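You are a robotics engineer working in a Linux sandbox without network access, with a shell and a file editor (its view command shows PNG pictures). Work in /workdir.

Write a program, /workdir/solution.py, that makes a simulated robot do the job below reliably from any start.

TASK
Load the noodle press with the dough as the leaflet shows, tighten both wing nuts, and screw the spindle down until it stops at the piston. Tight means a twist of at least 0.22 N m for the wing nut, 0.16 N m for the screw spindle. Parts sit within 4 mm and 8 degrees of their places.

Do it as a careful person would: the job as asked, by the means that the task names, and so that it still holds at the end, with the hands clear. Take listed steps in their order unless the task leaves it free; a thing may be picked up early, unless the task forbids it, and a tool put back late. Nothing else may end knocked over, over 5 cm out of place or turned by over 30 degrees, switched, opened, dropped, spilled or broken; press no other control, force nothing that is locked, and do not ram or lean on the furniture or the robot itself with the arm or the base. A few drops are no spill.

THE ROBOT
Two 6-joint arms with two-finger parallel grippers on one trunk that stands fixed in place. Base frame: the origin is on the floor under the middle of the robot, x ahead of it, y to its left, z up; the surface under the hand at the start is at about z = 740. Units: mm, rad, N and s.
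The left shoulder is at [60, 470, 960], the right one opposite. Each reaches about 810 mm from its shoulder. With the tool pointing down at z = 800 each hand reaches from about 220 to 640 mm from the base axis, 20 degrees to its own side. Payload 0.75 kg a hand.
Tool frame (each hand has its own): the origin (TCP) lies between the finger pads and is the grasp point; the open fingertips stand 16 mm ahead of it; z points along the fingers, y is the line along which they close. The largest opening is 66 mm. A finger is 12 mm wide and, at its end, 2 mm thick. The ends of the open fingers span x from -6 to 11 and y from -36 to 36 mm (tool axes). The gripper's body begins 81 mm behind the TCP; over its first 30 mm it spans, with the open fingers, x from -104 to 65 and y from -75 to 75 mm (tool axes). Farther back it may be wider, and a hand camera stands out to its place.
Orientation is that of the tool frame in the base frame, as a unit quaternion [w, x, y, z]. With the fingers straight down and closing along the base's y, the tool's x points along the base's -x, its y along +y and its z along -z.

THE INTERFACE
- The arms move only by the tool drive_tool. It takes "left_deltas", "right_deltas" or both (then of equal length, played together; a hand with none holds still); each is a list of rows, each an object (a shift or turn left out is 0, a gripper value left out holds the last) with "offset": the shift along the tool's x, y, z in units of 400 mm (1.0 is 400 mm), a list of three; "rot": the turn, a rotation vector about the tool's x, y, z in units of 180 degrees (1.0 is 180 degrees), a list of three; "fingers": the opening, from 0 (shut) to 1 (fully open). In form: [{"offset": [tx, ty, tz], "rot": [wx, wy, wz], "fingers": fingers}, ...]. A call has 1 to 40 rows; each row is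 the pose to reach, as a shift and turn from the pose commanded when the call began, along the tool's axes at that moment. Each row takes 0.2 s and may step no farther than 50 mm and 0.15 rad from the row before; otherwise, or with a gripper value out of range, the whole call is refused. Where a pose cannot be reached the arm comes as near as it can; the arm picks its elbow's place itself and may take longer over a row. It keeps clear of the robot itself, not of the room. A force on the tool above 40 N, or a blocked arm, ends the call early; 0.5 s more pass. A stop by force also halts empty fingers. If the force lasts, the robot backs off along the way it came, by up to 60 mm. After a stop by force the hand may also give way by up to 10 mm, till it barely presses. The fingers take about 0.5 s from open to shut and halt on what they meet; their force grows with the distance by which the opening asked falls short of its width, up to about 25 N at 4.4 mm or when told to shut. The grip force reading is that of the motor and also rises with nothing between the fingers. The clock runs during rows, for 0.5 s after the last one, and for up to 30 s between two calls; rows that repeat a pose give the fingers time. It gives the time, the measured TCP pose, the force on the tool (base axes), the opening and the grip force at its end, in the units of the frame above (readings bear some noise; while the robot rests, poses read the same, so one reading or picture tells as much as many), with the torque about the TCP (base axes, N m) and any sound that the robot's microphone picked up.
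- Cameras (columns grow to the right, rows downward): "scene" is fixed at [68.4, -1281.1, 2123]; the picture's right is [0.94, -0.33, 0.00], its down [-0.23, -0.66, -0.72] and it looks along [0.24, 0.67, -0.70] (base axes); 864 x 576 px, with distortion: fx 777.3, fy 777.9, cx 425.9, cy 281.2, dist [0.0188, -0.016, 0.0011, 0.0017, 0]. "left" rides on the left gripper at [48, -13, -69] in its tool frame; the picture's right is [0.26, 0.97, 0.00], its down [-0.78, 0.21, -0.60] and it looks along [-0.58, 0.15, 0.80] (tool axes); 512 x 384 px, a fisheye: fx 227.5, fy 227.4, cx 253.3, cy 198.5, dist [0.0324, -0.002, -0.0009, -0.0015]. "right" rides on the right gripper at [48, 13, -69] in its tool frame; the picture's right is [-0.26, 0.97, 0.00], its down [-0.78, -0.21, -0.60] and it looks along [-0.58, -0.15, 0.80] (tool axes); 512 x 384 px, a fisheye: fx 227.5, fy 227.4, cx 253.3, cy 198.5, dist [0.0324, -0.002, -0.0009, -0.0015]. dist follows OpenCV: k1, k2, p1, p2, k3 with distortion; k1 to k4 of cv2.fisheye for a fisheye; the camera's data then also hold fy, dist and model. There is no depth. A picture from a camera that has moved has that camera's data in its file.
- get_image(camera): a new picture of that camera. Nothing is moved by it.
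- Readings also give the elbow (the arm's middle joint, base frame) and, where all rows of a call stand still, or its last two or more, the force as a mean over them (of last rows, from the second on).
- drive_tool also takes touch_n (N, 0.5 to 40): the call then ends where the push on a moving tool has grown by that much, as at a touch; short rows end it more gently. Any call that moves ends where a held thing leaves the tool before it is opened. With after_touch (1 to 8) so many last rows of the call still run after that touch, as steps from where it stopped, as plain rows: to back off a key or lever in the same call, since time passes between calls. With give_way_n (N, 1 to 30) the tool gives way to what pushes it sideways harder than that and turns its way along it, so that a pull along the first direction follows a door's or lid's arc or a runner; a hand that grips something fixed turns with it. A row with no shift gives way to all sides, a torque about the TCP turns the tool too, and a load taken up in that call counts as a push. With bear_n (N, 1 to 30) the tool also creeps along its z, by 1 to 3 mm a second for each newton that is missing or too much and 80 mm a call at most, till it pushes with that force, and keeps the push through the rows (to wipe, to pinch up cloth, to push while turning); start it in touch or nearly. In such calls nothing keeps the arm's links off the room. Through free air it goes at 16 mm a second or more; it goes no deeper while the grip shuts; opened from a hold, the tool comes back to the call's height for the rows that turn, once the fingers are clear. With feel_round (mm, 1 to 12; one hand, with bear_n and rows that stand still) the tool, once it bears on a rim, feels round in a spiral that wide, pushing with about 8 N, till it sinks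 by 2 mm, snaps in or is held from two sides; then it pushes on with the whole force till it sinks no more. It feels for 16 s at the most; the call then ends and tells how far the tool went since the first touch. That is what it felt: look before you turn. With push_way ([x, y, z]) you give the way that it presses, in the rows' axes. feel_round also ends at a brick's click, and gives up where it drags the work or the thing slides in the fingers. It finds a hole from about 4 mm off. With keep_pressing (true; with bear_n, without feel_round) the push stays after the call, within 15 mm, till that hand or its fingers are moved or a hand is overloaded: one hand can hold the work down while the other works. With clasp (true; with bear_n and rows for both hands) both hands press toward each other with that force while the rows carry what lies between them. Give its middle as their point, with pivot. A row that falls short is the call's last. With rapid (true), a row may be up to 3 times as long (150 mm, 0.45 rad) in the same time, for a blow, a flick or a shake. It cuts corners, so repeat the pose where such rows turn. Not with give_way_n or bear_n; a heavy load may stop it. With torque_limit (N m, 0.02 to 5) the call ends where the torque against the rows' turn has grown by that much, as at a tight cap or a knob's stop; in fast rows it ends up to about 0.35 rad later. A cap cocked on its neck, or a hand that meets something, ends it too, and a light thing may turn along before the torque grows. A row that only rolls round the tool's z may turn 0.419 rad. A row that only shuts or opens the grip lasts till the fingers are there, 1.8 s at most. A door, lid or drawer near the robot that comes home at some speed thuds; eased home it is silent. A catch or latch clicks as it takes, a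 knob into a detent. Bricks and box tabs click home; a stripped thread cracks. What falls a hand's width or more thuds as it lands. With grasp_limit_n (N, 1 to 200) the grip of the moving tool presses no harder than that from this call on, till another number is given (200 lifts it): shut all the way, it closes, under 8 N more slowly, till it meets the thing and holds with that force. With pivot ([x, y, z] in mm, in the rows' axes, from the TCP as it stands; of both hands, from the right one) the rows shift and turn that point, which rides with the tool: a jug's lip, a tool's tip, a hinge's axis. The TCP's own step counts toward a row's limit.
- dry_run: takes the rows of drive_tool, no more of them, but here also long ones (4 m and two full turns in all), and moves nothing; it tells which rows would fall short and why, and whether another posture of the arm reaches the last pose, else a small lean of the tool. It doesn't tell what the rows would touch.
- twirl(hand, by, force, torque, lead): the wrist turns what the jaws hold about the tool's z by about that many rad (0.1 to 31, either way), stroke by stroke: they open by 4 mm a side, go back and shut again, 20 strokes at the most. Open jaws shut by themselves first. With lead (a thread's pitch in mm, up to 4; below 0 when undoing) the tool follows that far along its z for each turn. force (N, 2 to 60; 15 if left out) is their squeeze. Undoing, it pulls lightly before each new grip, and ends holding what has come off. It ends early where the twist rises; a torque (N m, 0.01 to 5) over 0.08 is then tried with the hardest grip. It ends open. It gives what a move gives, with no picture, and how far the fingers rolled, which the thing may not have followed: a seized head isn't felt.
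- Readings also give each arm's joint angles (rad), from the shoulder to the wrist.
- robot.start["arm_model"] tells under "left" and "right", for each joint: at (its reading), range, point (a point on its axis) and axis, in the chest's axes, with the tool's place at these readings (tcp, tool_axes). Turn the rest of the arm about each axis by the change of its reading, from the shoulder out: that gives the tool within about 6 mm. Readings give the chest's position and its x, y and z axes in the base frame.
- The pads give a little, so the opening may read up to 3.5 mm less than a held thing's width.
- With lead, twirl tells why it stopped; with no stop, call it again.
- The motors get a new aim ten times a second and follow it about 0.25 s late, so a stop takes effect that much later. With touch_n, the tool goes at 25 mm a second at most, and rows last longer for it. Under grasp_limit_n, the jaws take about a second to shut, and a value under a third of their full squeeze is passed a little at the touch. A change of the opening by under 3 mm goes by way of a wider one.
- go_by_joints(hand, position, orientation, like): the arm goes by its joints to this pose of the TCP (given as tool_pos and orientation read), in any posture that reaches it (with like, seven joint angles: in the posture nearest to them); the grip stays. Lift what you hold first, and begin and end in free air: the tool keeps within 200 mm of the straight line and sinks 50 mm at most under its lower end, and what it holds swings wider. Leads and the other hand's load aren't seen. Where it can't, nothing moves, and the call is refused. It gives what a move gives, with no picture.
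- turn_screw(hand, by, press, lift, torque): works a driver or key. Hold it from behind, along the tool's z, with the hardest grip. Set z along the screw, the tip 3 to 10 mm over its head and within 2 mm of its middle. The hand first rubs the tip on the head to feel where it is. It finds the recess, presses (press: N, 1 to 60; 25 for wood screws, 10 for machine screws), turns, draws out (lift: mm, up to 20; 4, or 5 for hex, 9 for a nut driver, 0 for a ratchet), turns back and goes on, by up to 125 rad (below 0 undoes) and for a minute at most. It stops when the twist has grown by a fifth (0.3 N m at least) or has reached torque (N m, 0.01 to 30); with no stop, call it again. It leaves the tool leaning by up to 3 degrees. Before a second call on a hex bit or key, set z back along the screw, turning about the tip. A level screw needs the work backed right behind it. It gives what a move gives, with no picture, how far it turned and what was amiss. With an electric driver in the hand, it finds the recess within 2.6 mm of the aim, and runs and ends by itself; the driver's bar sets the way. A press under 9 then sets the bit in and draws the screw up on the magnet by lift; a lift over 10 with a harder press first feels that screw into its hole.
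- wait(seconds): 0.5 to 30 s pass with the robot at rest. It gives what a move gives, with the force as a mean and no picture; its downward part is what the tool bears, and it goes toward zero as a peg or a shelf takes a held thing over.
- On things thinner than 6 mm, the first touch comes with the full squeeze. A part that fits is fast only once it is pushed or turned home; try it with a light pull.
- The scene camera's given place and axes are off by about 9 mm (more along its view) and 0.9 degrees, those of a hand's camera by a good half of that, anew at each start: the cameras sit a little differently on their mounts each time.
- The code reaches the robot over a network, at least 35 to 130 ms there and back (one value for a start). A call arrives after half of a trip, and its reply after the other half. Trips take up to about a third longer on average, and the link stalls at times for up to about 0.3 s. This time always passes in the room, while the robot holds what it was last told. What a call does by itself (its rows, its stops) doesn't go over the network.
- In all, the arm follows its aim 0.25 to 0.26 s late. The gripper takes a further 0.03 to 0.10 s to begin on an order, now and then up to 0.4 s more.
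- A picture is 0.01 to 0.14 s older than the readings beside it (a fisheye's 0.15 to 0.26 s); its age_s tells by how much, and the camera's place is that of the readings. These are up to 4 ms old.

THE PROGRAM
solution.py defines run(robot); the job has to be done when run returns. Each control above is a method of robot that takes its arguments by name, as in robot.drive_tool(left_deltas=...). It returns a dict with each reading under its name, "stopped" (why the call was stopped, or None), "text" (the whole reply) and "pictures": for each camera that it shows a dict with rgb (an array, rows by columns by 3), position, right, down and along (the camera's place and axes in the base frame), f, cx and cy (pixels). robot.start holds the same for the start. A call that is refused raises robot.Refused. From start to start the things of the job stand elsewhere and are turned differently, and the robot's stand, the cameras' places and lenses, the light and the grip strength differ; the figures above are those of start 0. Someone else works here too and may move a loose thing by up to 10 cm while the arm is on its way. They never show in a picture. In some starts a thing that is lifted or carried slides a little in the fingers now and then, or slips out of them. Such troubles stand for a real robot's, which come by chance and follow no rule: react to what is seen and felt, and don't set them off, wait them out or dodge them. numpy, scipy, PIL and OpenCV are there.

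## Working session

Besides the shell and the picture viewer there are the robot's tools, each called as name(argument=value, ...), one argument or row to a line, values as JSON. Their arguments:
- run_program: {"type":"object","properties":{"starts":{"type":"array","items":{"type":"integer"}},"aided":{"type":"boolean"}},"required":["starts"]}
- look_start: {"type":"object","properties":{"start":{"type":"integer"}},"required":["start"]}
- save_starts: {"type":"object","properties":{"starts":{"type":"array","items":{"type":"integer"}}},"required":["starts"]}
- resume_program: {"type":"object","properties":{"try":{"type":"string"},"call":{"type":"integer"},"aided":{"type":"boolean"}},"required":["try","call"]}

Start 0 reads:
time: 0.0
left_tool_pos: [334.9, 113.7, 1015.5]
left_orientation: [-0.006, 0.003, 1.0, 0.008]
left_force: [-0.6, 0.0, 0.1]
left_wrist_torque: [0.01, 0.03, -0.01]
left_grip_width: 66.1
left_finger_force: 0.0
left_joint angles: [0.913, 0.332, 0.0, 1.269, 0.002, 1.562, 0.908]
left_elbow: [153.5, 348.2, 1221.5]
right_tool_pos: [318.9, -150.7, 1065.5]
right_orientation: [-0.007, -0.003, 1.0, -0.007]
right_force: [1.0, 0.1, 0.0]
right_wrist_torque: [-0.01, 0.02, 0.01]
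right_grip_width: 65.9
right_finger_force: 0.0
right_joint angles: [0.888, 0.194, 0.0, 1.302, 0.002, 1.667, 0.883]
right_elbow: [133.7, -381.2, 1241.2]
chest position: [-0.2, -0.1, 960.0]
chest axes: [[1.0, 0.0, 0.0], [0.0, 1.0, 0.0], [0.0, 0.0, 1.0]]
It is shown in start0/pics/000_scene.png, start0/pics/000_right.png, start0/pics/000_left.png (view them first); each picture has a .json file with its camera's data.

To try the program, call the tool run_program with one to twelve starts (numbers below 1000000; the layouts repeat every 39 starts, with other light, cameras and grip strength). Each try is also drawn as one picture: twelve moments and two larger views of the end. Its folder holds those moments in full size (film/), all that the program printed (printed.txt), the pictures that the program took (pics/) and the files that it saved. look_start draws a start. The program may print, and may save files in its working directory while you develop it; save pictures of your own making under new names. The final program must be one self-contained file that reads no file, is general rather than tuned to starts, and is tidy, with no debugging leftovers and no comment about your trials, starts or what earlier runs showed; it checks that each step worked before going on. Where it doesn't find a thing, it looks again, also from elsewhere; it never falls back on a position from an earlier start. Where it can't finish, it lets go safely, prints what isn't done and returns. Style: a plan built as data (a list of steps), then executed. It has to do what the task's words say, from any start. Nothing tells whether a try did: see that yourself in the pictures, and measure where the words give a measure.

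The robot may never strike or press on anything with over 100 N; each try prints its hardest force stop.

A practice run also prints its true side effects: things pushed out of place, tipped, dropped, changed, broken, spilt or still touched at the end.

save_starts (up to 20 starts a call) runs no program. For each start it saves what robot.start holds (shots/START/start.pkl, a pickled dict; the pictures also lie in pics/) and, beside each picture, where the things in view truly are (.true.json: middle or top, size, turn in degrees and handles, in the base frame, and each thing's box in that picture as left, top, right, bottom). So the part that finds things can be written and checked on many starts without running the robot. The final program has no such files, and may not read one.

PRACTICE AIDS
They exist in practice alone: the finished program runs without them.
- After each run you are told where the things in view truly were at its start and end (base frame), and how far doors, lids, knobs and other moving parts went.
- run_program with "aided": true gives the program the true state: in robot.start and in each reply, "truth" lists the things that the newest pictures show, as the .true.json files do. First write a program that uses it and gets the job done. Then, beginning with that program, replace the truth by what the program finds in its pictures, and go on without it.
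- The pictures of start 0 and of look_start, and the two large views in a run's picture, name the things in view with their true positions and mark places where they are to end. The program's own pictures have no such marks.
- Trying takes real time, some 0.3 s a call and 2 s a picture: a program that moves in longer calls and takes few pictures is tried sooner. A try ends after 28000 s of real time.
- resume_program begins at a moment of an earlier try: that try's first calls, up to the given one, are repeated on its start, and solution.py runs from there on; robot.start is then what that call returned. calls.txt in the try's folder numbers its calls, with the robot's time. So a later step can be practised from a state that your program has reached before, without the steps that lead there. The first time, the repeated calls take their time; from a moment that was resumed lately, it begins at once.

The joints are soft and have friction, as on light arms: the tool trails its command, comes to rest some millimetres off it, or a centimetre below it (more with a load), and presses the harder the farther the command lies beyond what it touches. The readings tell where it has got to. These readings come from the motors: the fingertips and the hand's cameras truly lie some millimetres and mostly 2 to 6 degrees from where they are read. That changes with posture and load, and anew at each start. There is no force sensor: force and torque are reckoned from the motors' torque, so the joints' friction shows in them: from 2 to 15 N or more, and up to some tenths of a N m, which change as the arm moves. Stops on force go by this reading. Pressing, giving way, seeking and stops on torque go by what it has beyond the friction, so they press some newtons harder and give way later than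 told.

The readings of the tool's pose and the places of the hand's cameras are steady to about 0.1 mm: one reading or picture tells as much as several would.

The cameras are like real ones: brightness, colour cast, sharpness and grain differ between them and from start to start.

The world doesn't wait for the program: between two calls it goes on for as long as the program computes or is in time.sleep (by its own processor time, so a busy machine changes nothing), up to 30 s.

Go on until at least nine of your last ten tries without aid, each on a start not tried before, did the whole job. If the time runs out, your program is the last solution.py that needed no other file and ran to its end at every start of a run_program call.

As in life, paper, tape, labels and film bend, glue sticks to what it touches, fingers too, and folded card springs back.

```bash
cd /workdir; ls -laR . | head -50; for f in start0/pics/*.json; do echo $f; cat $f; echo; done; nproc; free -g; python3 -c "import cv2, scipy, numpy; print(cv2.__version__, scipy.__version__, numpy.__version__)"
```

```text
.:
total 16
drwxr-xr-x  4 agent agent 4096 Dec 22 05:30 .
drwxr-xr-x 22 root  root  4096 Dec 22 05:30 ..
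drwxr-xr-x  2 agent agent 4096 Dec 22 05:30 pics
drwxr-xr-x  3 agent agent 4096 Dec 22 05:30 start0

./pics:
total 8
drwxr-xr-x 2 agent agent 4096 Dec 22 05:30 .
drwxr-xr-x 4 agent agent 4096 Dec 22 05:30 ..

./start0:
total 12
drwxr-xr-x 3 agent agent 4096 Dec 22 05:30 .
drwxr-xr-x 4 agent agent 4096 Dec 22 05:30 ..
drwxr-xr-x 2 agent agent 4096 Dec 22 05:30 pics

./start0/pics:
total 1072
drwxr-xr-x 2 agent agent   4096 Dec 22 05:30 .
drwxr-xr-x 3 agent agent   4096 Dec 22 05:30 ..
-rw-r--r-- 1 agent agent    271 Jan  1  1970 000_left.json
-rw-r--r-- 1 agent agent 232419 Jan  1  1970 000_left.png
-rw-r--r-- 1 agent agent    275 Jan  1  1970 000_right.json
-rw-r--r-- 1 agent agent 256553 Jan  1  1970 000_right.png
-rw-r--r-- 1 agent agent    274 Jan  1  1970 000_scene.json
-rw-r--r-- 1 agent agent 583977 Jan  1  1970 000_scene.png
start0/pics/000_left.json
{"position": [288.4, 99.7, 1086.4], "right": [-0.2523, 0.9675, 0.0173], "down": [0.785, 0.1941, 0.5883], "along": [0.5659, 0.1619, -0.8085], "f": 227.5, "cx": 253.3, "cy": 198.5, "fy": 227.4, "dist": [0.0324, -0.002, -0.0009, -0.0015], "model": "fisheye", "age_s": 0.178}
start0/pics/000_right.json
{"position": [272.2, -137.8, 1135.7], "right": [0.2502, 0.968, -0.0195], "down": [0.7857, -0.1912, 0.5882], "along": [0.5656, -0.1624, -0.8085], "f": 227.5, "cx": 253.3, "cy": 198.5, "fy": 227.4, "dist": [0.0324, -0.002, -0.0009, -0.0015], "model": "fisheye", "age_s": 0.219}
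start0/pics/000_scene.json
{"position": [68.4, -1281.1, 2123.0], "right": [0.9431, -0.3324, 0.0], "down": [-0.2322, -0.6589, -0.7155], "along": [0.2378, 0.6748, -0.6986], "f": 777.3, "cx": 425.9, "cy": 281.2, "fy": 777.9, "dist": [0.0188, -0.016, 0.0011, 0.0017, 0], "model": "radial", "age_s": 0.097}
2
               total        used        free      shared  buff/cache   available
Mem:               3           0           3           0           0           3
Swap:              0           0           0
4.12.0 1.16.1 2.3.5
```

View /workdir/start0/pics/000_scene.png

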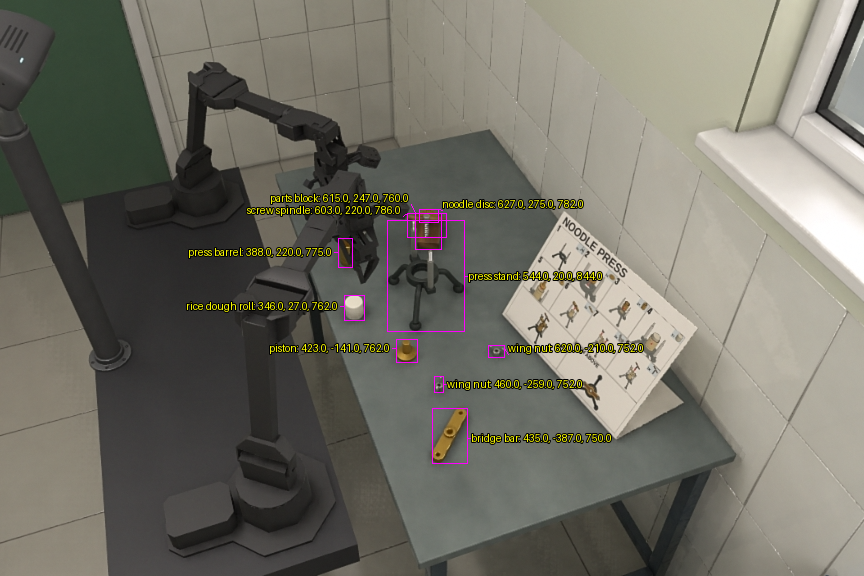

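View /workdir/start0/pics/000_right.png

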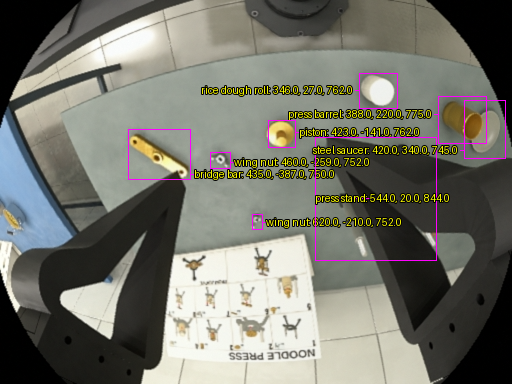

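View /workdir/start0/pics/000_left.png

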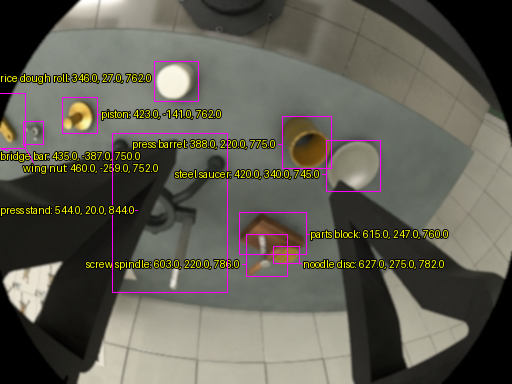

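save_starts(
  starts=[0,1,2,3,4,5,6,7,8,9,10,11,12,13,14,15,16,17,18,19],
)

```text
shots/0: start.pkl, pics/000_scene.true.json, pics/000_right.true.json, pics/000_left.true.json
shots/1: start.pkl, pics/000_scene.true.json, pics/000_right.true.json, pics/000_left.true.json
shots/2: start.pkl, pics/000_scene.true.json, pics/000_right.true.json, pics/000_left.true.json
shots/3: start.pkl, pics/000_scene.true.json, pics/000_right.true.json, pics/000_left.true.json
shots/4: start.pkl, pics/000_scene.true.json, pics/000_right.true.json, pics/000_left.true.json
shots/5: start.pkl, pics/000_scene.true.json, pics/000_right.true.json, pics/000_left.true.json
shots/6: start.pkl, pics/000_scene.true.json, pics/000_right.true.json, pics/000_left.true.json
shots/7: start.pkl, pics/000_scene.true.json, pics/000_right.true.json, pics/000_left.true.json
shots/8: start.pkl, pics/000_scene.true.json, pics/000_right.true.json, pics/000_left.true.json
shots/9: start.pkl, pics/000_scene.true.json, pics/000_right.true.json, pics/000_left.true.json
shots/10: start.pkl, pics/000_scene.true.json, pics/000_right.true.json, pics/000_left.true.json
shots/11: start.pkl, pics/000_scene.true.json, pics/000_right.true.json, pics/000_left.true.json
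shots/12: start.pkl, pics/000_scene.true.json, pics/000_right.true.json, pics/000_left.true.json
shots/13: start.pkl, pics/000_scene.true.json, pics/000_right.true.json, pics/000_left.true.json
shots/14: start.pkl, pics/000_scene.true.json, pics/000_right.true.json, pics/000_left.true.json
shots/15: start.pkl, pics/000_scene.true.json, pics/000_right.true.json, pics/000_left.true.json
shots/16: start.pkl, pics/000_scene.true.json, pics/000_right.true.json, pics/000_left.true.json
shots/17: start.pkl, pics/000_scene.true.json, pics/000_right.true.json, pics/000_left.true.json
shots/18: start.pkl, pics/000_scene.true.json, pics/000_right.true.json, pics/000_left.true.json
shots/19: start.pkl, pics/000_scene.true.json, pics/000_right.true.json, pics/000_left.true.json
```

```bash
cd /workdir; ls shots/0 shots/0/pics; cat shots/0/pics/000_scene.true.json; python3 -c "
import pickle, numpy as np
s=pickle.load(open('shots/0/start.pkl','rb'))
for k,v in s.items():
    if k=='pictures':
        for c,p in v.items():
            print(c,{a:(b.shape if hasattr(b,'shape') and b.ndim==3 else b) for a,b in p.items()})
    else: print(k,repr(v))
"
```

```text
shots/0:
pics
start.pkl

shots/0/pics:
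000_left.json
000_left.png
000_left.true.json
000_right.json
000_right.png
000_right.true.json
000_scene.json
000_scene.png
000_scene.true.json
{"time_s": 0.0, "things": [{"name": "noodle disc", "centre": [627.0, 275.0, 782.0], "size": [53.0, 53.0, 4.0], "yaw": 66.0, "tilt": 0, "foot_top_z": [780.0, 784.0], "box": [419, 209, 438, 222]}, {"name": "press barrel", "centre": [388.0, 220.0, 775.0], "size": [54.0, 54.0, 70.0], "yaw": 83.0, "tilt": 0, "foot_top_z": [740.0, 810.0], "box": [338, 238, 352, 267]}, {"name": "rice dough roll", "centre": [346.0, 27.0, 762.0], "size": [44.0, 44.0, 45.0], "yaw": 26.0, "tilt": 0, "foot_top_z": [740.0, 785.0], "box": [344, 295, 364, 320]}, {"name": "piston", "centre": [423.0, -141.0, 762.0], "size": [48.0, 48.0, 45.0], "yaw": -70.0, "tilt": 0, "foot_top_z": [740.0, 785.0], "box": [396, 339, 417, 362]}, {"name": "bridge bar", "centre": [435.0, -387.0, 750.0], "size": [142.0, 26.0, 20.0], "yaw": 45.0, "tilt": 0, "foot_top_z": [740.0, 760.0], "box": [432, 408, 467, 463]}, {"name": "wing nut", "centre": [460.0, -259.0, 752.0], "size": [38.0, 18.0, 24.0], "yaw": 53.0, "tilt": 0, "foot_top_z": [740.0, 764.0], "box": [434, 376, 443, 392]}, {"name": "wing nut", "centre": [620.0, -210.0, 752.0], "size": [38.0, 18.0, 24.0], "yaw": 143.0, "tilt": 0, "foot_top_z": [740.0, 764.0], "box": [488, 345, 504, 357]}, {"name": "screw spindle", "centre": [603.0, 220.0, 786.0], "size": [100.0, 19.0, 91.0], "yaw": -24.0, "tilt": 0, "foot_top_z": [740.0, 831.0], "box": [407, 213, 446, 237]}, {"name": "press stand", "centre": [544.0, 20.0, 844.0], "size": [198.0, 175.0, 208.0], "yaw": -90.0, "tilt": 0, "foot_top_z": [740.0, 948.0], "box": [387, 220, 464, 331]}, {"name": "steel saucer", "centre": [420.0, 340.0, 745.0], "size": [104.0, 101.0, 10.0], "yaw": 90.0, "tilt":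 0, "foot_top_z": [740.0, 750.0]}, {"name": "parts block", "centre": [615.0, 247.0, 760.0], "size": [120.0, 70.0, 40.0], "yaw": -114.0, "tilt": 0, "foot_top_z": [740.0, 780.0], "box": [415, 213, 441, 249]}]}stopped None
text 'time: 0.0\nleft_tool_pos: [334.9, 113.7, 1015.5]\nleft_orientation: [-0.006, 0.003, 1.0, 0.008]\nleft_force: [-0.6, 0.0, 0.1]\nleft_wrist_torque: [0.01, 0.03, -0.01]\nleft_grip_width: 66.1\nleft_finger_force: 0.0\nleft_joint angles: [0.913, 0.332, 0.0, 1.269, 0.002, 1.562, 0.908]\nleft_elbow: [153.5, 348.2, 1221.5]\nright_tool_pos: [318.9, -150.7, 1065.5]\nright_orientation: [-0.007, -0.003, 1.0, -0.007]\nright_force: [1.0, 0.1, 0.0]\nright_wrist_torque: [-0.01, 0.02, 0.01]\nright_grip_width: 65.9\nright_finger_force: 0.0\nright_joint angles: [0.888, 0.194, 0.0, 1.302, 0.002, 1.667, 0.883]\nright_elbow: [133.7, -381.2, 1241.2]\nchest position: [-0.2, -0.1, 960.0]\nchest axes: [[1.0, 0.0, 0.0], [0.0, 1.0, 0.0], [0.0, 0.0, 1.0]]'
time 0.0
left_tool_pos [334.9, 113.7, 1015.5]
left_orientation [-0.006, 0.003, 1.0, 0.008]
left_force [-0.6, 0.0, 0.1]
left_wrist_torque [0.01, 0.03, -0.01]
left_grip_width 66.1
left_finger_force 0.0
left_joint angles [0.913, 0.332, 0.0, 1.269, 0.002, 1.562, 0.908]
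left_elbow [153.5, 348.2, 1221.5]
right_tool_pos [318.9, -150.7, 1065.5]
right_orientation [-0.007, -0.003, 1.0, -0.007]
right_force [1.0, 0.1, 0.0]
right_wrist_torque [-0.01, 0.02, 0.01]
right_grip_width 65.9
right_finger_force 0.0
right_joint angles [0.888, 0.194, 0.0, 1.302, 0.002, 1.667, 0.883]
right_elbow [133.7, -381.2, 1241.2]
chest position [-0.2, -0.1, 960.0]
chest axes [[1.0, 0.0, 0.0], [0.0, 1.0, 0.0], [0.0, 0.0, 1.0]]
scene {'position': array([   68.4, -1281.1,  2123. ]), 'right': array([ 0.9431, -0.3324,  0.    ]), 'down': array([-0.2322, -0.6589, -0.7155]), 'along': array([ 0.2378,  0.6748, -0.6986]), 'f': 777.3, 'cx': 425.9, 'cy': 281.2, 'fy': 777.9, 'dist': array([ 0.0188, -0.016 ,  0.0011,  0.0017,  0.    ]), 'model': 'radial', 'age_s': 0.097, 'rgb': (576, 864, 3)}
right {'position': array([ 272.2, -137.8, 1135.7]), 'right': array([ 0.2502,  0.968 , -0.0195]), 'down': array([ 0.7857, -0.1912,  0.5882]), 'along': array([ 0.5656, -0.1624, -0.8085]), 'f': 227.5, 'cx': 253.3, 'cy': 198.5, 'fy': 227.4, 'dist': array([ 0.0324, -0.002 , -0.0009, -0.0015]), 'model': 'fisheye', 'age_s': 0.219, 'rgb': (384, 512, 3)}
left {'position': array([ 288.4,   99.7, 1086.4]), 'right': array([-0.2523,  0.9675,  0.0173]), 'down': array([0.785 , 0.1941, 0.5883]), 'along': array([ 0.5659,  0.1619, -0.8085]), 'f': 227.5, 'cx': 253.3, 'cy': 198.5, 'fy': 227.4, 'dist': array([ 0.0324, -0.002 , -0.0009, -0.0015]), 'model': 'fisheye', 'age_s': 0.178, 'rgb': (384, 512, 3)}
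arm_model {'left': {'at': [0.91316, 0.33196, 0.0, 1.26868, 0.00105, 1.5619, 0.90722], 'range': [[-3.05433, 3.05433], [-1.81514, 1.22173], [0.0, 0.0], [0.03491, 3.10669], [-3.05433, 3.05433], [-1.8326, 2.19911], [-3.05433, 3.05433]], 'point': [[60.0, 470.0, -48.0], [60.0, 470.0, 0.0], [60.0, 470.0, 0.0], [154.2, 348.1, 264.2], [276.4, 189.9, 258.3], [337.5, 110.7, 255.3], [336.0, 112.4, 150.6]], 'axis': [[0.0, 0.0, -1.0], [0.7914, 0.6112, 0.0], [0.0, 0.0, 0.0], [0.7914, 0.6112, 0.0], [-0.611, 0.7911, 0.0297], [0.7914, 0.6113, -0.001], [0.0135, -0.0158, 0.9998]], 'slides': [False, False, False, False, False, False, False], 'tcp': [334.8, 113.9, 55.6], 'tool_axes': [[-0.9999, 0.0051, 0.0128], [0.0053, 0.9999, 0.0158], [-0.0127, 0.0158, -0.9998]]}, 'right': {'at': [0.88872, 0.19356, 0.0, 1.30254, 0.00192, 1.66609, 0.88314], 'range': [[-3.05433, 3.05433], [-1.81514, 1.22173], [0.0, 0.0], [0.03491, 3.10669], [-3.05433, 3.05433], [-1.8326, 2.19911], [-3.05433, 3.05433]], 'point': [[60.0, -470.0, -48.0], [60.0, -470.0, 0.0], [60.0, -470.0, 0.0], [133.2, -379.8, 282.9], [259.0, -225.0, 297.9], [321.8, -147.6, 305.3], [320.3, -149.2, 200.6]], 'axis': [[0.0, 0.0, 1.0], [-0.7762, 0.6305, 0.0], [0.0, 0.0, 0.0], [-0.7762, 0.6305, 0.0], [0.6287, 0.7741, 0.0746], [-0.7763, 0.6303, 0.0019], [-0.0145, -0.0149, -0.9998]], 'slides': [False, False, False, False, False, False, False], 'tcp': [319.0, -150.6, 105.6], 'tool_axes': [[-0.9999, -0.0048, 0.0138], [-0.005, 0.9999, -0.0148], [-0.0137, -0.0149, -0.9998]]}}
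```

save_starts(
  starts=[20,21,22,23,24,25,26,27,28,29,30,31,32,33,34,35,36,37,38],
)

```text
shots/20: start.pkl, pics/000_scene.true.json, pics/000_right.true.json, pics/000_left.true.json
shots/21: start.pkl, pics/000_scene.true.json, pics/000_right.true.json, pics/000_left.true.json
shots/22: start.pkl, pics/000_scene.true.json, pics/000_right.true.json, pics/000_left.true.json
shots/23: start.pkl, pics/000_scene.true.json, pics/000_right.true.json, pics/000_left.true.json
shots/24: start.pkl, pics/000_scene.true.json, pics/000_right.true.json, pics/000_left.true.json
shots/25: start.pkl, pics/000_scene.true.json, pics/000_right.true.json, pics/000_left.true.json
shots/26: start.pkl, pics/000_scene.true.json, pics/000_right.true.json, pics/000_left.true.json
shots/27: start.pkl, pics/000_scene.true.json, pics/000_right.true.json, pics/000_left.true.json
shots/28: start.pkl, pics/000_scene.true.json, pics/000_right.true.json, pics/000_left.true.json
shots/29: start.pkl, pics/000_scene.true.json, pics/000_right.true.json, pics/000_left.true.json
shots/30: start.pkl, pics/000_scene.true.json, pics/000_right.true.json, pics/000_left.true.json
shots/31: start.pkl, pics/000_scene.true.json, pics/000_right.true.json, pics/000_left.true.json
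shots/32: start.pkl, pics/000_scene.true.json, pics/000_right.true.json, pics/000_left.true.json
shots/33: start.pkl, pics/000_scene.true.json, pics/000_right.true.json, pics/000_left.true.json
shots/34: start.pkl, pics/000_scene.true.json, pics/000_right.true.json, pics/000_left.true.json
shots/35: start.pkl, pics/000_scene.true.json, pics/000_right.true.json, pics/000_left.true.json
shots/36: start.pkl, pics/000_scene.true.json, pics/000_right.true.json, pics/000_left.true.json
shots/37: start.pkl, pics/000_scene.true.json, pics/000_right.true.json, pics/000_left.true.json
shots/38: start.pkl, pics/000_scene.true.json, pics/000_right.true.json, pics/000_left.true.json
```

```bash
cd /workdir; mkdir -p tmp; cat > tmp/lay.py <<'E'
import json,glob,numpy as np
import pickle
for s in range(39):
    th={}
    for c in ['scene','left','right']:
        t=json.load(open(f'shots/{s}/pics/000_{c}.true.json'))['things']
        for x in t: th[(x['name'],tuple(x['centre']))]=x
    st=pickle.load(open(f'shots/{s}/start.pkl','rb'))
    print(s,' | '.join(f"{k[0].split()[-1]} {int(k[1][0])},{int(k[1][1])},{int(k[1][2])} y{int(v['yaw'])}" for k,v in sorted(th.items())), st['pictures']['scene']['position'])
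E
python3 tmp/lay.py
```

```text
0 bar 435,-387,750 y45 | disc 627,275,782 y66 | block 615,247,760 y-114 | piston 423,-141,762 y-70 | barrel 388,220,775 y83 | stand 544,20,844 y-90 | roll 346,27,762 y26 | spindle 603,220,786 y-24 | saucer 420,340,745 y90 | nut 460,-259,752 y53 | nut 620,-210,752 y143 [   68.4 -1281.1  2123. ]
1 bar 508,-220,750 y95 | disc 487,247,782 y130 | block 506,224,760 y-50 | piston 392,-276,762 y-158 | barrel 327,129,775 y129 | stand 494,20,844 y-90 | roll 341,29,762 y-78 | spindle 525,201,786 y40 | saucer 370,340,745 y90 | nut 389,-364,752 y-179 | nut 539,-337,752 y48 [  97.  -760.5 1515. ]
2 bar 503,-269,750 y-60 | disc 570,303,782 y62 | block 556,277,760 y-118 | piston 406,-92,762 y101 | barrel 413,220,775 y-110 | stand 544,20,844 y-90 | roll 399,147,762 y-94 | spindle 542,250,786 y-28 | saucer 420,340,745 y90 | nut 337,-368,752 y-71 | nut 418,-337,752 y36 [-276.3  390.  1420.8]
3 bar 424,-135,750 y-98 | disc 539,385,782 y100 | piston 350,-127,762 y-49 | barrel 467,226,775 y136 | stand 544,70,844 y-90 | roll 570,233,762 y-19 | spindle 549,326,786 y10 | nut 336,-247,752 y-180 | nut 399,-320,752 y-151 [ 255.2 -760.5 1411.2]
4 bar 461,-400,750 y159 | leaflet 673,-211,873 y-85 | disc 559,244,782 y63 | block 545,217,760 y-117 | piston 316,-261,762 y74 | barrel 441,329,775 y-95 | stand 444,-30,844 y-90 | roll 290,-57,762 y172 | spindle 531,190,786 y-27 | saucer 320,290,745 y90 | nut 362,-321,752 y179 | nut 515,-182,752 y-90 [   74.3 -1115.1  1607.6]
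5 bar 595,-193,750 y163 | disc 493,342,782 y113 | block 504,315,760 y-67 | piston 311,-89,762 y-38 | barrel 341,63,775 y-8 | stand 494,20,844 y-90 | roll 545,449,762 y86 | spindle 516,287,786 y23 | saucer 370,340,745 y90 | nut 351,-340,752 y-25 | nut 435,-256,752 y56 [ 256.2 -582.3 1696.9]
6 bar 303,-178,750 y91 | leaflet 661,-362,873 y-85 | disc 576,330,782 y102 | block 583,301,760 y-78 | piston 411,-186,762 y-58 | barrel 316,149,775 y85 | stand 494,20,844 y-90 | roll 414,474,762 y160 | spindle 589,271,786 y12 | saucer 370,340,745 y90 | nut 328,-446,752 y155 | nut 465,-265,752 y-166 [-675.3  841.5 2129.5]
7 bar 566,-223,750 y87 | disc 669,189,782 y80 | piston 299,-62,762 y-105 | barrel 319,46,775 y-153 | stand 494,20,844 y-90 | roll 341,171,762 y-100 | spindle 659,130,786 y-10 | saucer 370,340,745 y90 | nut 435,-252,752 y123 | nut 492,-168,752 y7 [ 261.8 -879.2 1445.4]
8 bar 370,-188,750 y-177 | leaflet 699,-178,873 y-86 | disc 523,286,782 y63 | block 510,260,760 y-117 | piston 277,12,762 y-149 | barrel 438,491,775 y98 | stand 444,70,844 y-90 | roll 304,146,762 y-131 | spindle 496,233,786 y-27 | saucer 320,390,745 y90 | nut 475,-69,752 y38 | nut 527,-277,752 y167 [ -311.6 -1142.8  1973.1]
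9 bar 350,-358,750 y-18 | leaflet 660,-308,873 y-91 | disc 621,295,782 y73 | piston 335,-66,762 y175 | barrel 676,128,775 y99 | stand 494,20,844 y-90 | roll 300,405,762 y-106 | spindle 603,238,786 y-17 | saucer 370,340,745 y90 | nut 416,-193,752 y-3 | nut 520,-266,752 y129 [  13.4 -733.3 2002.8]
10 bar 495,-201,750 y-2 | disc 698,292,782 y114 | piston 375,-99,762 y-122 | barrel 337,254,775 y60 | stand 544,70,844 y-90 | roll 434,240,762 y8 | spindle 722,237,786 y24 | saucer 420,390,745 y90 | nut 383,-204,752 y158 | nut 564,-269,752 y-142 [ 282.4 -558.6 1636.9]
11 bar 502,-243,750 y-33 | disc 532,307,782 y77 | block 525,278,760 y-103 | piston 382,-236,762 y52 | barrel 325,92,775 y-157 | stand 494,20,844 y-90 | roll 645,89,762 y5 | spindle 518,248,786 y-13 | saucer 370,340,745 y90 | nut 309,-189,752 y142 | nut 513,-333,752 y100 [ 229.4 -652.2 1513. ]
12 bar 621,-164,750 y112 | disc 578,323,782 y53 | block 560,299,760 y-127 | piston 351,7,762 y-110 | barrel 412,279,775 y-74 | stand 544,70,844 y-90 | roll 363,129,762 y-165 | spindle 542,275,786 y-37 | saucer 420,390,745 y90 | nut 360,-224,752 y-166 | nut 509,-169,752 y-65 [ 166.5  677.1 1525.9]
13 bar 539,-227,750 y-43 | disc 630,325,782 y61 | block 616,299,760 y-119 | piston 392,-40,762 y145 | barrel 344,69,775 y-165 | stand 544,70,844 y-90 | roll 404,258,762 y-145 | spindle 601,273,786 y-29 | saucer 420,390,745 y90 | nut 323,-237,752 y-159 | nut 405,-138,752 y-121 [ 370.9  980.5 1792.7]
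14 bar 296,-57,750 y-78 | disc 542,307,782 y65 | piston 349,-181,762 y144 | barrel 631,148,775 y-167 | stand 494,20,844 y-90 | roll 298,231,762 y-134 | spindle 517,253,786 y-25 | nut 350,-288,752 y157 | nut 402,-384,752 y160 [ 169.7 1127.7 1985.1]
15 bar 531,-308,750 y-3 | disc 651,116,782 y99 | block 655,86,760 y-81 | piston 316,-275,762 y4 | barrel 313,89,775 y-159 | stand 494,-30,844 y-90 | roll 454,427,762 y-39 | spindle 660,57,786 y9 | saucer 370,290,745 y90 | nut 301,-474,752 y-105 | nut 443,-356,752 y12 [ 190.3  558.4 1742.9]
16 bar 522,-355,750 y117 | disc 550,204,782 y117 | block 563,177,760 y-63 | piston 327,-211,762 y66 | barrel 343,-52,775 y82 | stand 494,-80,844 y-90 | roll 333,103,762 y120 | spindle 576,150,786 y27 | saucer 370,240,745 y90 | nut 298,-321,752 y-8 | nut 430,-317,752 y55 [ 323.6 -854.9 1465.5]
17 bar 523,-366,750 y68 | disc 450,264,782 y89 | block 449,234,760 y-91 | piston 283,28,762 y-160 | barrel 580,138,775 y95 | stand 444,20,844 y-90 | roll 379,437,762 y9 | spindle 448,204,786 y-1 | saucer 320,340,745 y90 | nut 343,-148,752 y-87 | nut 358,-208,752 y18 [-453.5 -716.2 1683.1]
18 bar 635,-307,750 y128 | disc 634,195,782 y83 | piston 507,-248,762 y-11 | barrel 355,-1,775 y-155 | stand 544,-30,844 y-90 | roll 538,328,762 y-180 | spindle 627,135,786 y-7 | saucer 420,290,745 y90 | nut 406,-159,752 y102 | nut 444,-304,752 y47 [-133.  -841.2 2257.8]
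19 bar 583,-331,750 y144 | disc 546,228,782 y125 | block 563,204,760 y-55 | piston 357,-143,762 y-87 | barrel 376,-15,775 y12 | stand 544,-30,844 y-90 | roll 359,104,762 y162 | spindle 581,179,786 y35 | saucer 420,290,745 y90 | nut 396,-343,752 y63 | nut 486,-239,752 y-160 [ 233.7 -798.  1576.6]
20 bar 468,-213,750 y109 | disc 474,293,782 y74 | block 466,264,760 y-106 | piston 306,-60,762 y5 | barrel 287,199,775 y27 | stand 444,20,844 y-90 | roll 433,444,762 y47 | spindle 458,235,786 y-16 | saucer 320,340,745 y90 | nut 363,-224,752 y159 | nut 376,-321,752 y-135 [-691.7  983.4 1937.6]
21 bar 478,-220,750 y121 | disc 548,270,782 y92 | block 548,240,760 y-88 | piston 305,-191,762 y-10 | barrel 289,69,775 y38 | stand 444,-30,844 y-90 | roll 350,422,762 y-100 | spindle 549,210,786 y2 | saucer 320,290,745 y90 | nut 308,-272,752 y23 | nut 418,-345,752 y45 [ 242.9 -677.9 1562.9]
22 bar 529,-346,750 y-171 | disc 567,311,782 y83 | piston 303,-202,762 y95 | barrel 350,116,775 y73 | stand 494,20,844 y-90 | roll 347,-51,762 y-177 | spindle 559,251,786 y-7 | saucer 370,340,745 y90 | nut 343,-294,752 y72 | nut 481,-191,752 y139 [  36.4   70.1 2198.6]
23 bar 564,-207,750 y-75 | disc 513,396,782 y85 | block 511,366,760 y-95 | piston 308,-32,762 y-14 | barrel 448,241,775 y-52 | stand 494,70,844 y-90 | roll 312,205,762 y-45 | spindle 508,336,786 y-5 | saucer 370,390,745 y90 | nut 274,-192,752 y67 | nut 533,-89,752 y164 [-633.3 -902.6 1960.4]
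24 bar 353,-267,750 y124 | leaflet 734,-160,873 y-86 | disc 539,322,782 y115 | block 551,294,760 y-65 | piston 298,-62,762 y62 | barrel 318,76,775 y102 | stand 494,70,844 y-90 | roll 504,460,762 y-137 | spindle 564,267,786 y25 | saucer 370,390,745 y90 | nut 443,-254,752 y70 | nut 532,-323,752 y129 [  15.    99.6 2197. ]
25 bar 566,-222,750 y94 | disc 543,225,782 y86 | block 541,195,760 y-94 | piston 483,-188,762 y0 | barrel 691,114,775 y-109 | stand 544,-30,844 y-90 | roll 654,335,762 y71 | spindle 539,165,786 y-4 | saucer 420,290,745 y90 | nut 333,-355,752 y-95 | nut 445,-290,752 y39 [ 322.5 -614.2 1711.7]
26 bar 567,-193,750 y99 | disc 526,434,782 y68 | block 515,406,760 y-112 | piston 287,-162,762 y-142 | barrel 338,124,775 y-49 | stand 494,120,844 y-90 | roll 651,265,762 y178 | spindle 504,378,786 y-22 | saucer 370,440,745 y90 | nut 461,-72,752 y71 | nut 500,-311,752 y-108 [  55.5 -540.1 1952.3]
27 bar 552,-508,750 y152 | leaflet 794,-307,873 y-97 | disc 605,245,782 y60 | block 590,219,760 y-120 | piston 385,-173,762 y121 | barrel 426,99,775 y-38 | stand 544,-80,844 y-90 | roll 381,-83,762 y-74 | spindle 575,193,786 y-30 | saucer 420,240,745 y90 | nut 371,-293,752 y33 | nut 452,-322,752 y42 [ 198.2 -653.2 1707.2]
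28 bar 525,-264,750 y-9 | disc 498,335,782 y96 | block 501,305,760 y-84 | piston 284,-67,762 y7 | barrel 304,30,775 y40 | stand 494,20,844 y-90 | roll 627,162,762 y159 | spindle 505,275,786 y6 | saucer 370,340,745 y90 | nut 276,-181,752 y-16 | nut 393,-423,752 y172 [-108.6  483.4 1984.2]
29 bar 657,-239,750 y-90 | disc 605,294,782 y75 | block 597,265,760 y-105 | piston 497,-212,762 y-148 | barrel 362,58,775 y-92 | stand 594,20,844 y-90 | roll 450,17,762 y35 | spindle 589,236,786 y-15 | saucer 470,340,745 y90 | nut 478,-347,752 y-65 | nut 527,-137,752 y-24 [ 329.1 -744.1 1459.8]
30 bar 530,-282,750 y121 | disc 487,322,782 y107 | block 496,293,760 y-73 | piston 511,-113,762 y56 | barrel 391,271,775 y-12 | stand 494,70,844 y-90 | roll 299,497,762 y-12 | spindle 505,264,786 y17 | saucer 370,390,745 y90 | nut 369,-144,752 y-42 | nut 385,-314,752 y32 [ 144.4 -806.6 1478.6]
31 bar 485,-288,750 y-66 | disc 637,231,782 y94 | block 640,201,760 y-86 | piston 305,-117,762 y90 | barrel 542,176,775 y-4 | stand 494,20,844 y-90 | roll 486,429,762 y-175 | spindle 642,171,786 y4 | saucer 370,340,745 y90 | nut 308,-344,752 y105 | nut 369,-189,752 y25 [-402.4  983.3 2149.6]
32 bar 507,-153,750 y124 | disc 644,332,782 y60 | block 629,306,760 y-120 | piston 398,-13,762 y92 | barrel 322,331,775 y-21 | stand 544,120,844 y-90 | roll 457,269,762 y-10 | spindle 615,280,786 y-30 | saucer 420,440,745 y90 | nut 337,-227,752 y100 | nut 350,-146,752 y-142 [-281.1  407.8 1460.4]
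33 bar 600,-175,750 y-49 | disc 632,303,782 y117 | block 646,276,760 y-63 | piston 363,-62,762 y122 | barrel 472,229,775 y8 | stand 544,20,844 y-90 | roll 399,104,762 y-114 | spindle 660,249,786 y27 | saucer 420,340,745 y90 | nut 332,-219,752 y23 | nut 416,-305,752 y-116 [ 156.5 -782.7 1515.4]
34 bar 624,-190,750 y-121 | disc 610,344,782 y96 | piston 427,-148,762 y-167 | barrel 432,7,775 y81 | stand 594,70,844 y-90 | roll 414,121,762 y3 | spindle 617,284,786 y6 | nut 485,-355,752 y140 | nut 497,-193,752 y-14 [ 345.1  505.6 1638.6]
35 bar 446,-324,750 y-3 | disc 648,314,782 y119 | piston 459,-99,762 y-13 | barrel 415,-7,775 y-67 | stand 594,20,844 y-90 | roll 397,212,762 y-165 | spindle 677,261,786 y29 | nut 490,-216,752 y-82 | nut 564,-348,752 y109 [ 251.8  713.2 1403.9]
36 bar 462,-277,750 y22 | leaflet 685,-344,873 y-92 | disc 523,251,782 y91 | block 524,221,760 y-89 | piston 296,-188,762 y164 | barrel 347,-52,775 y-53 | stand 494,20,844 y-90 | roll 484,385,762 y-49 | spindle 525,191,786 y1 | saucer 370,340,745 y90 | nut 348,-329,752 y-110 | nut 434,-127,752 y59 [-414.4 -808.  1723.4]
37 bar 581,-198,750 y61 | disc 576,388,782 y68 | block 565,360,760 y-112 | piston 339,-118,762 y-88 | barrel 347,239,775 y145 | stand 494,70,844 y-90 | roll 359,47,762 y-112 | spindle 553,332,786 y-22 | saucer 370,390,745 y90 | nut 328,-43,752 y-6 | nut 363,-272,752 y-128 [-100.2  941.4 2308.7]
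38 bar 500,-208,750 y-152 | disc 648,213,782 y85 | piston 377,-212,762 y-156 | barrel 324,71,775 y119 | stand 544,-30,844 y-90 | roll 510,371,762 y-33 | spindle 642,154,786 y-5 | saucer 420,290,745 y90 | nut 342,-360,752 y157 | nut 596,-357,752 y-76 [ 293.8 -595.3 1746.1]
```

```bash
cd /workdir; python3 -c "
from PIL import Image
ims=[Image.open(f'shots/{s}/pics/000_scene.png') for s in range(1,7)]
W=Image.new('RGB',(864*2,576*3))
for i,m in enumerate(ims): W.paste(m,((i%2)*864,(i//2)*576))
W.save('tmp/m.png')
m=Image.open('shots/0/pics/000_scene.png').crop((480,190,720,450)).resize((1200,1300),Image.LANCZOS); m.save('tmp/leaf.png')
"
```

```text
(no output)
```

View /workdir/tmp/m.png

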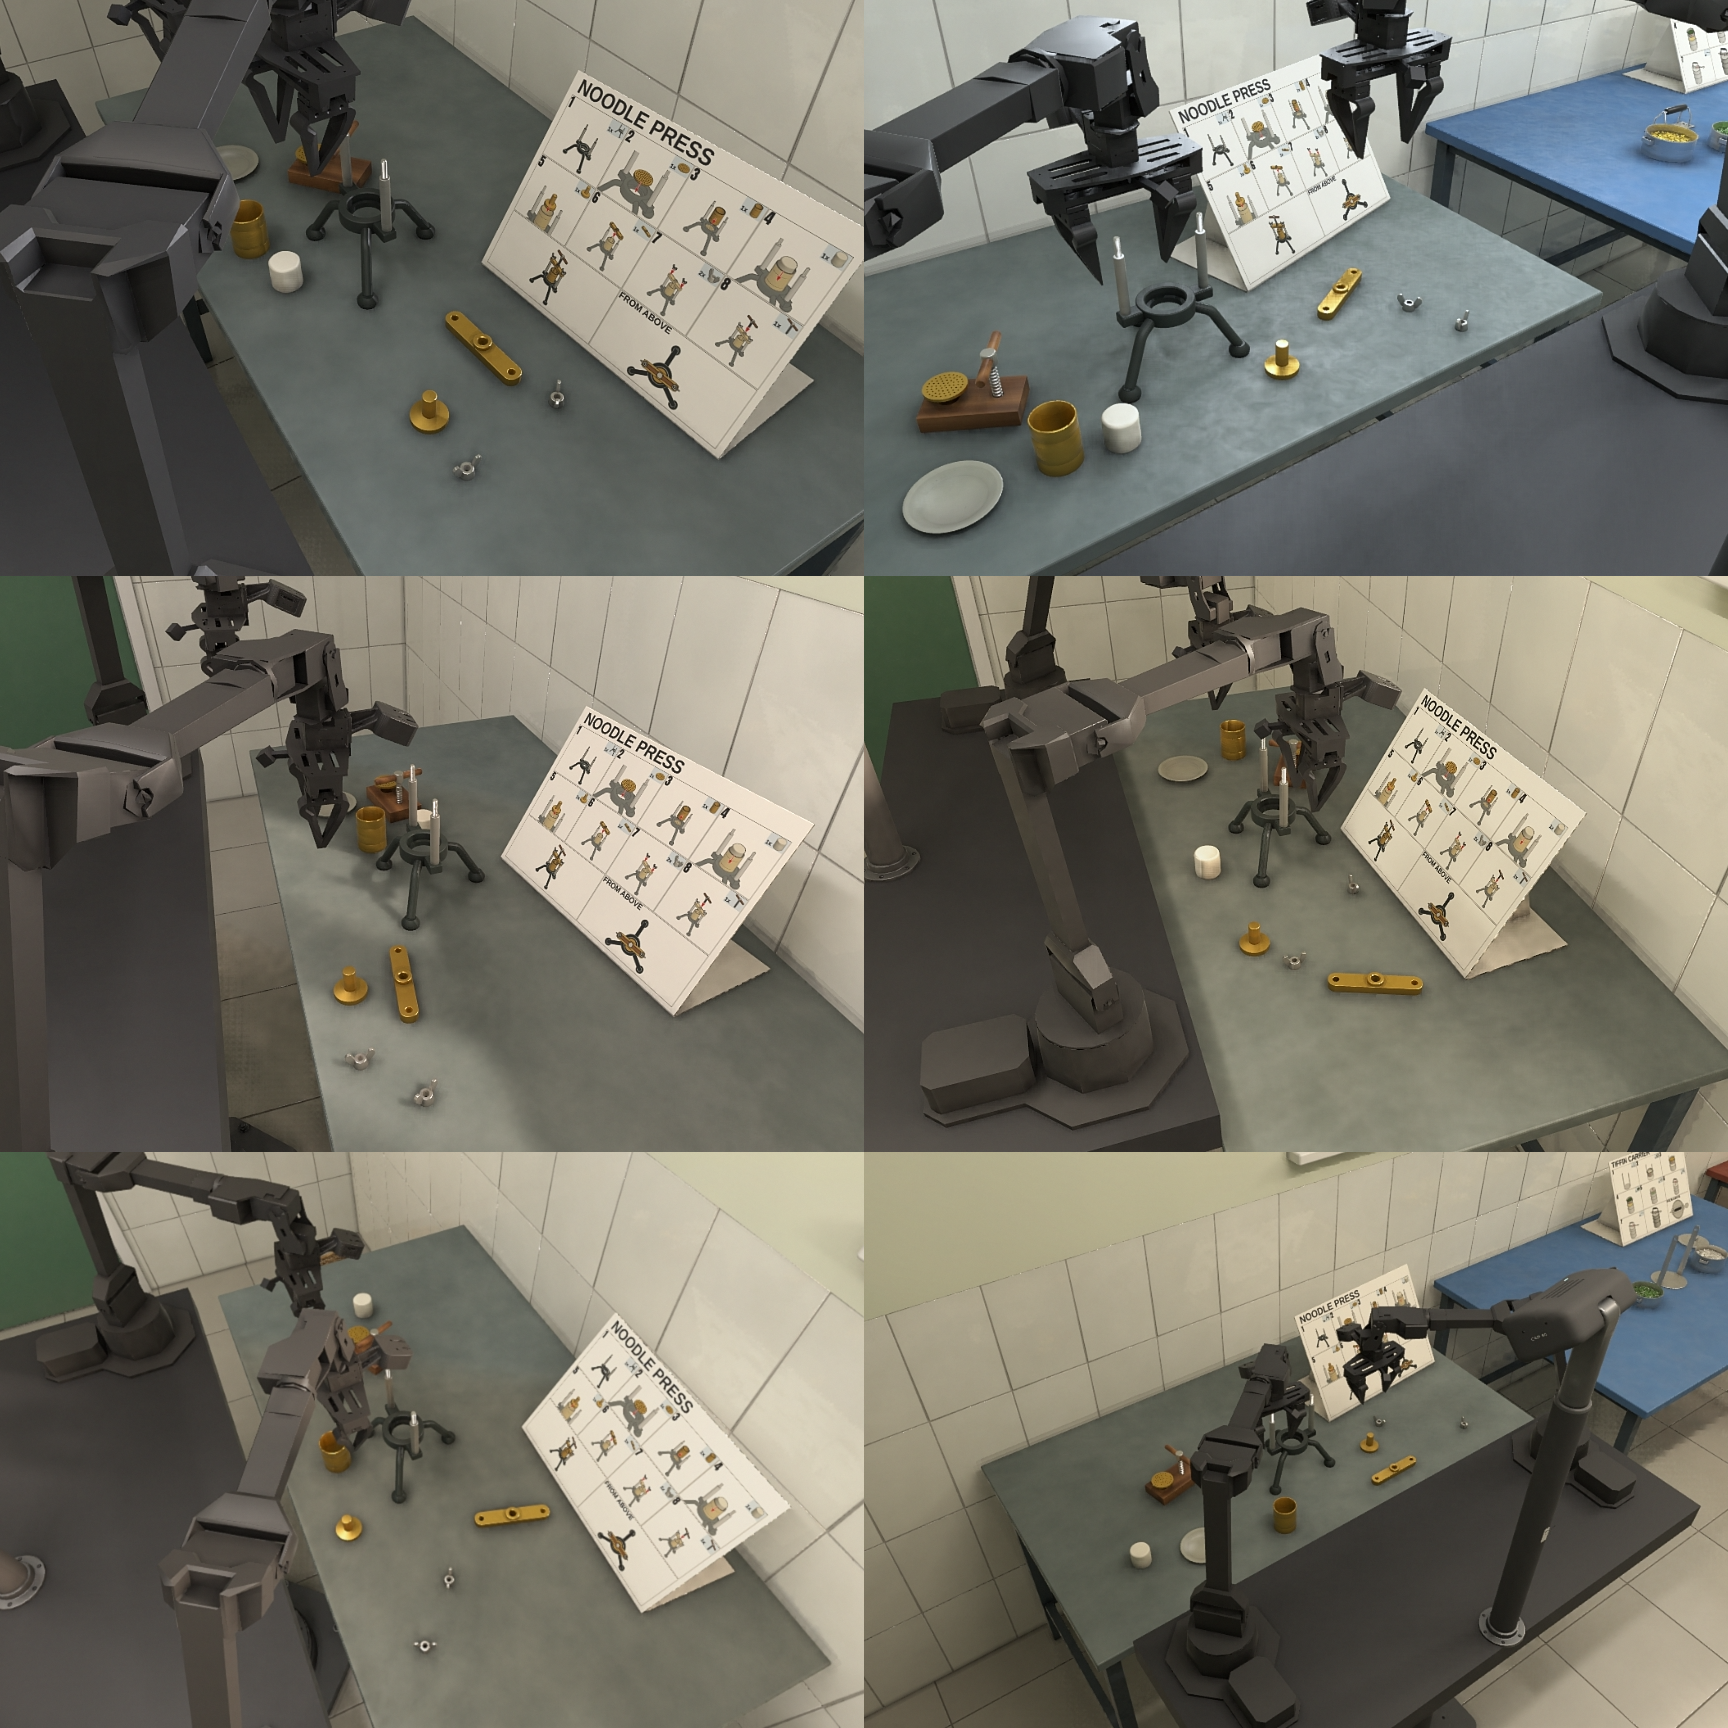

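View /workdir/tmp/leaf.png

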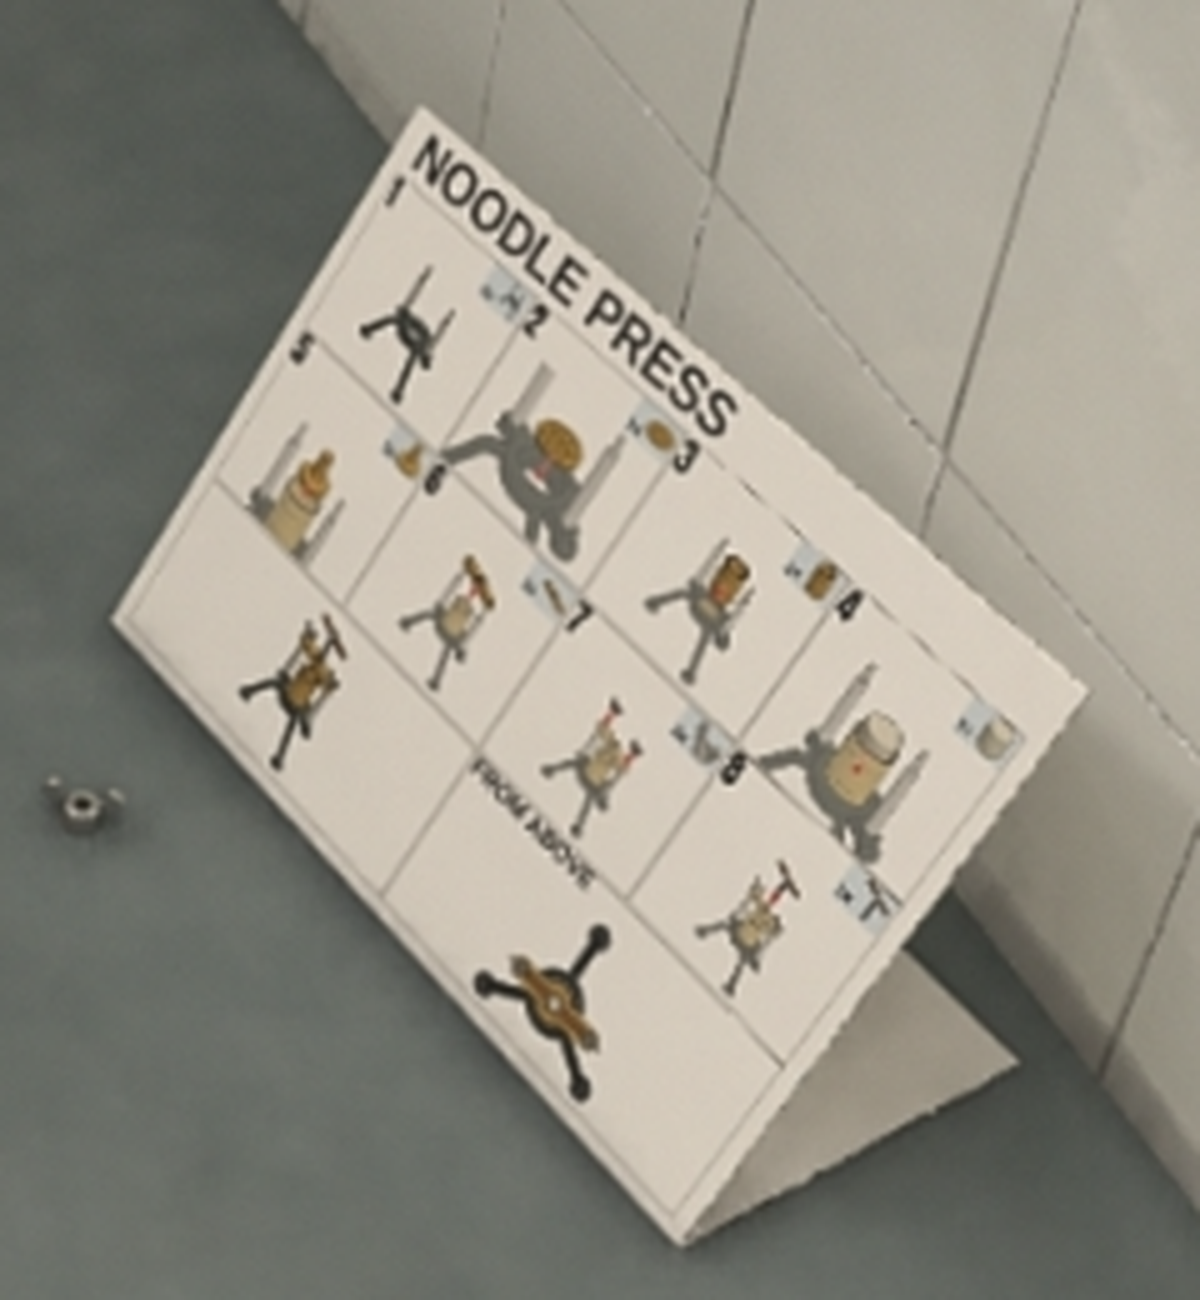

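```bash
cd /workdir; python3 -c "
from PIL import Image
a=Image.open('shots/2/pics/000_scene.png').crop((30,190,420,490)).resize((1560,1200),Image.BICUBIC); a.save('tmp/m.png')
"
```

```text
(no output)
```

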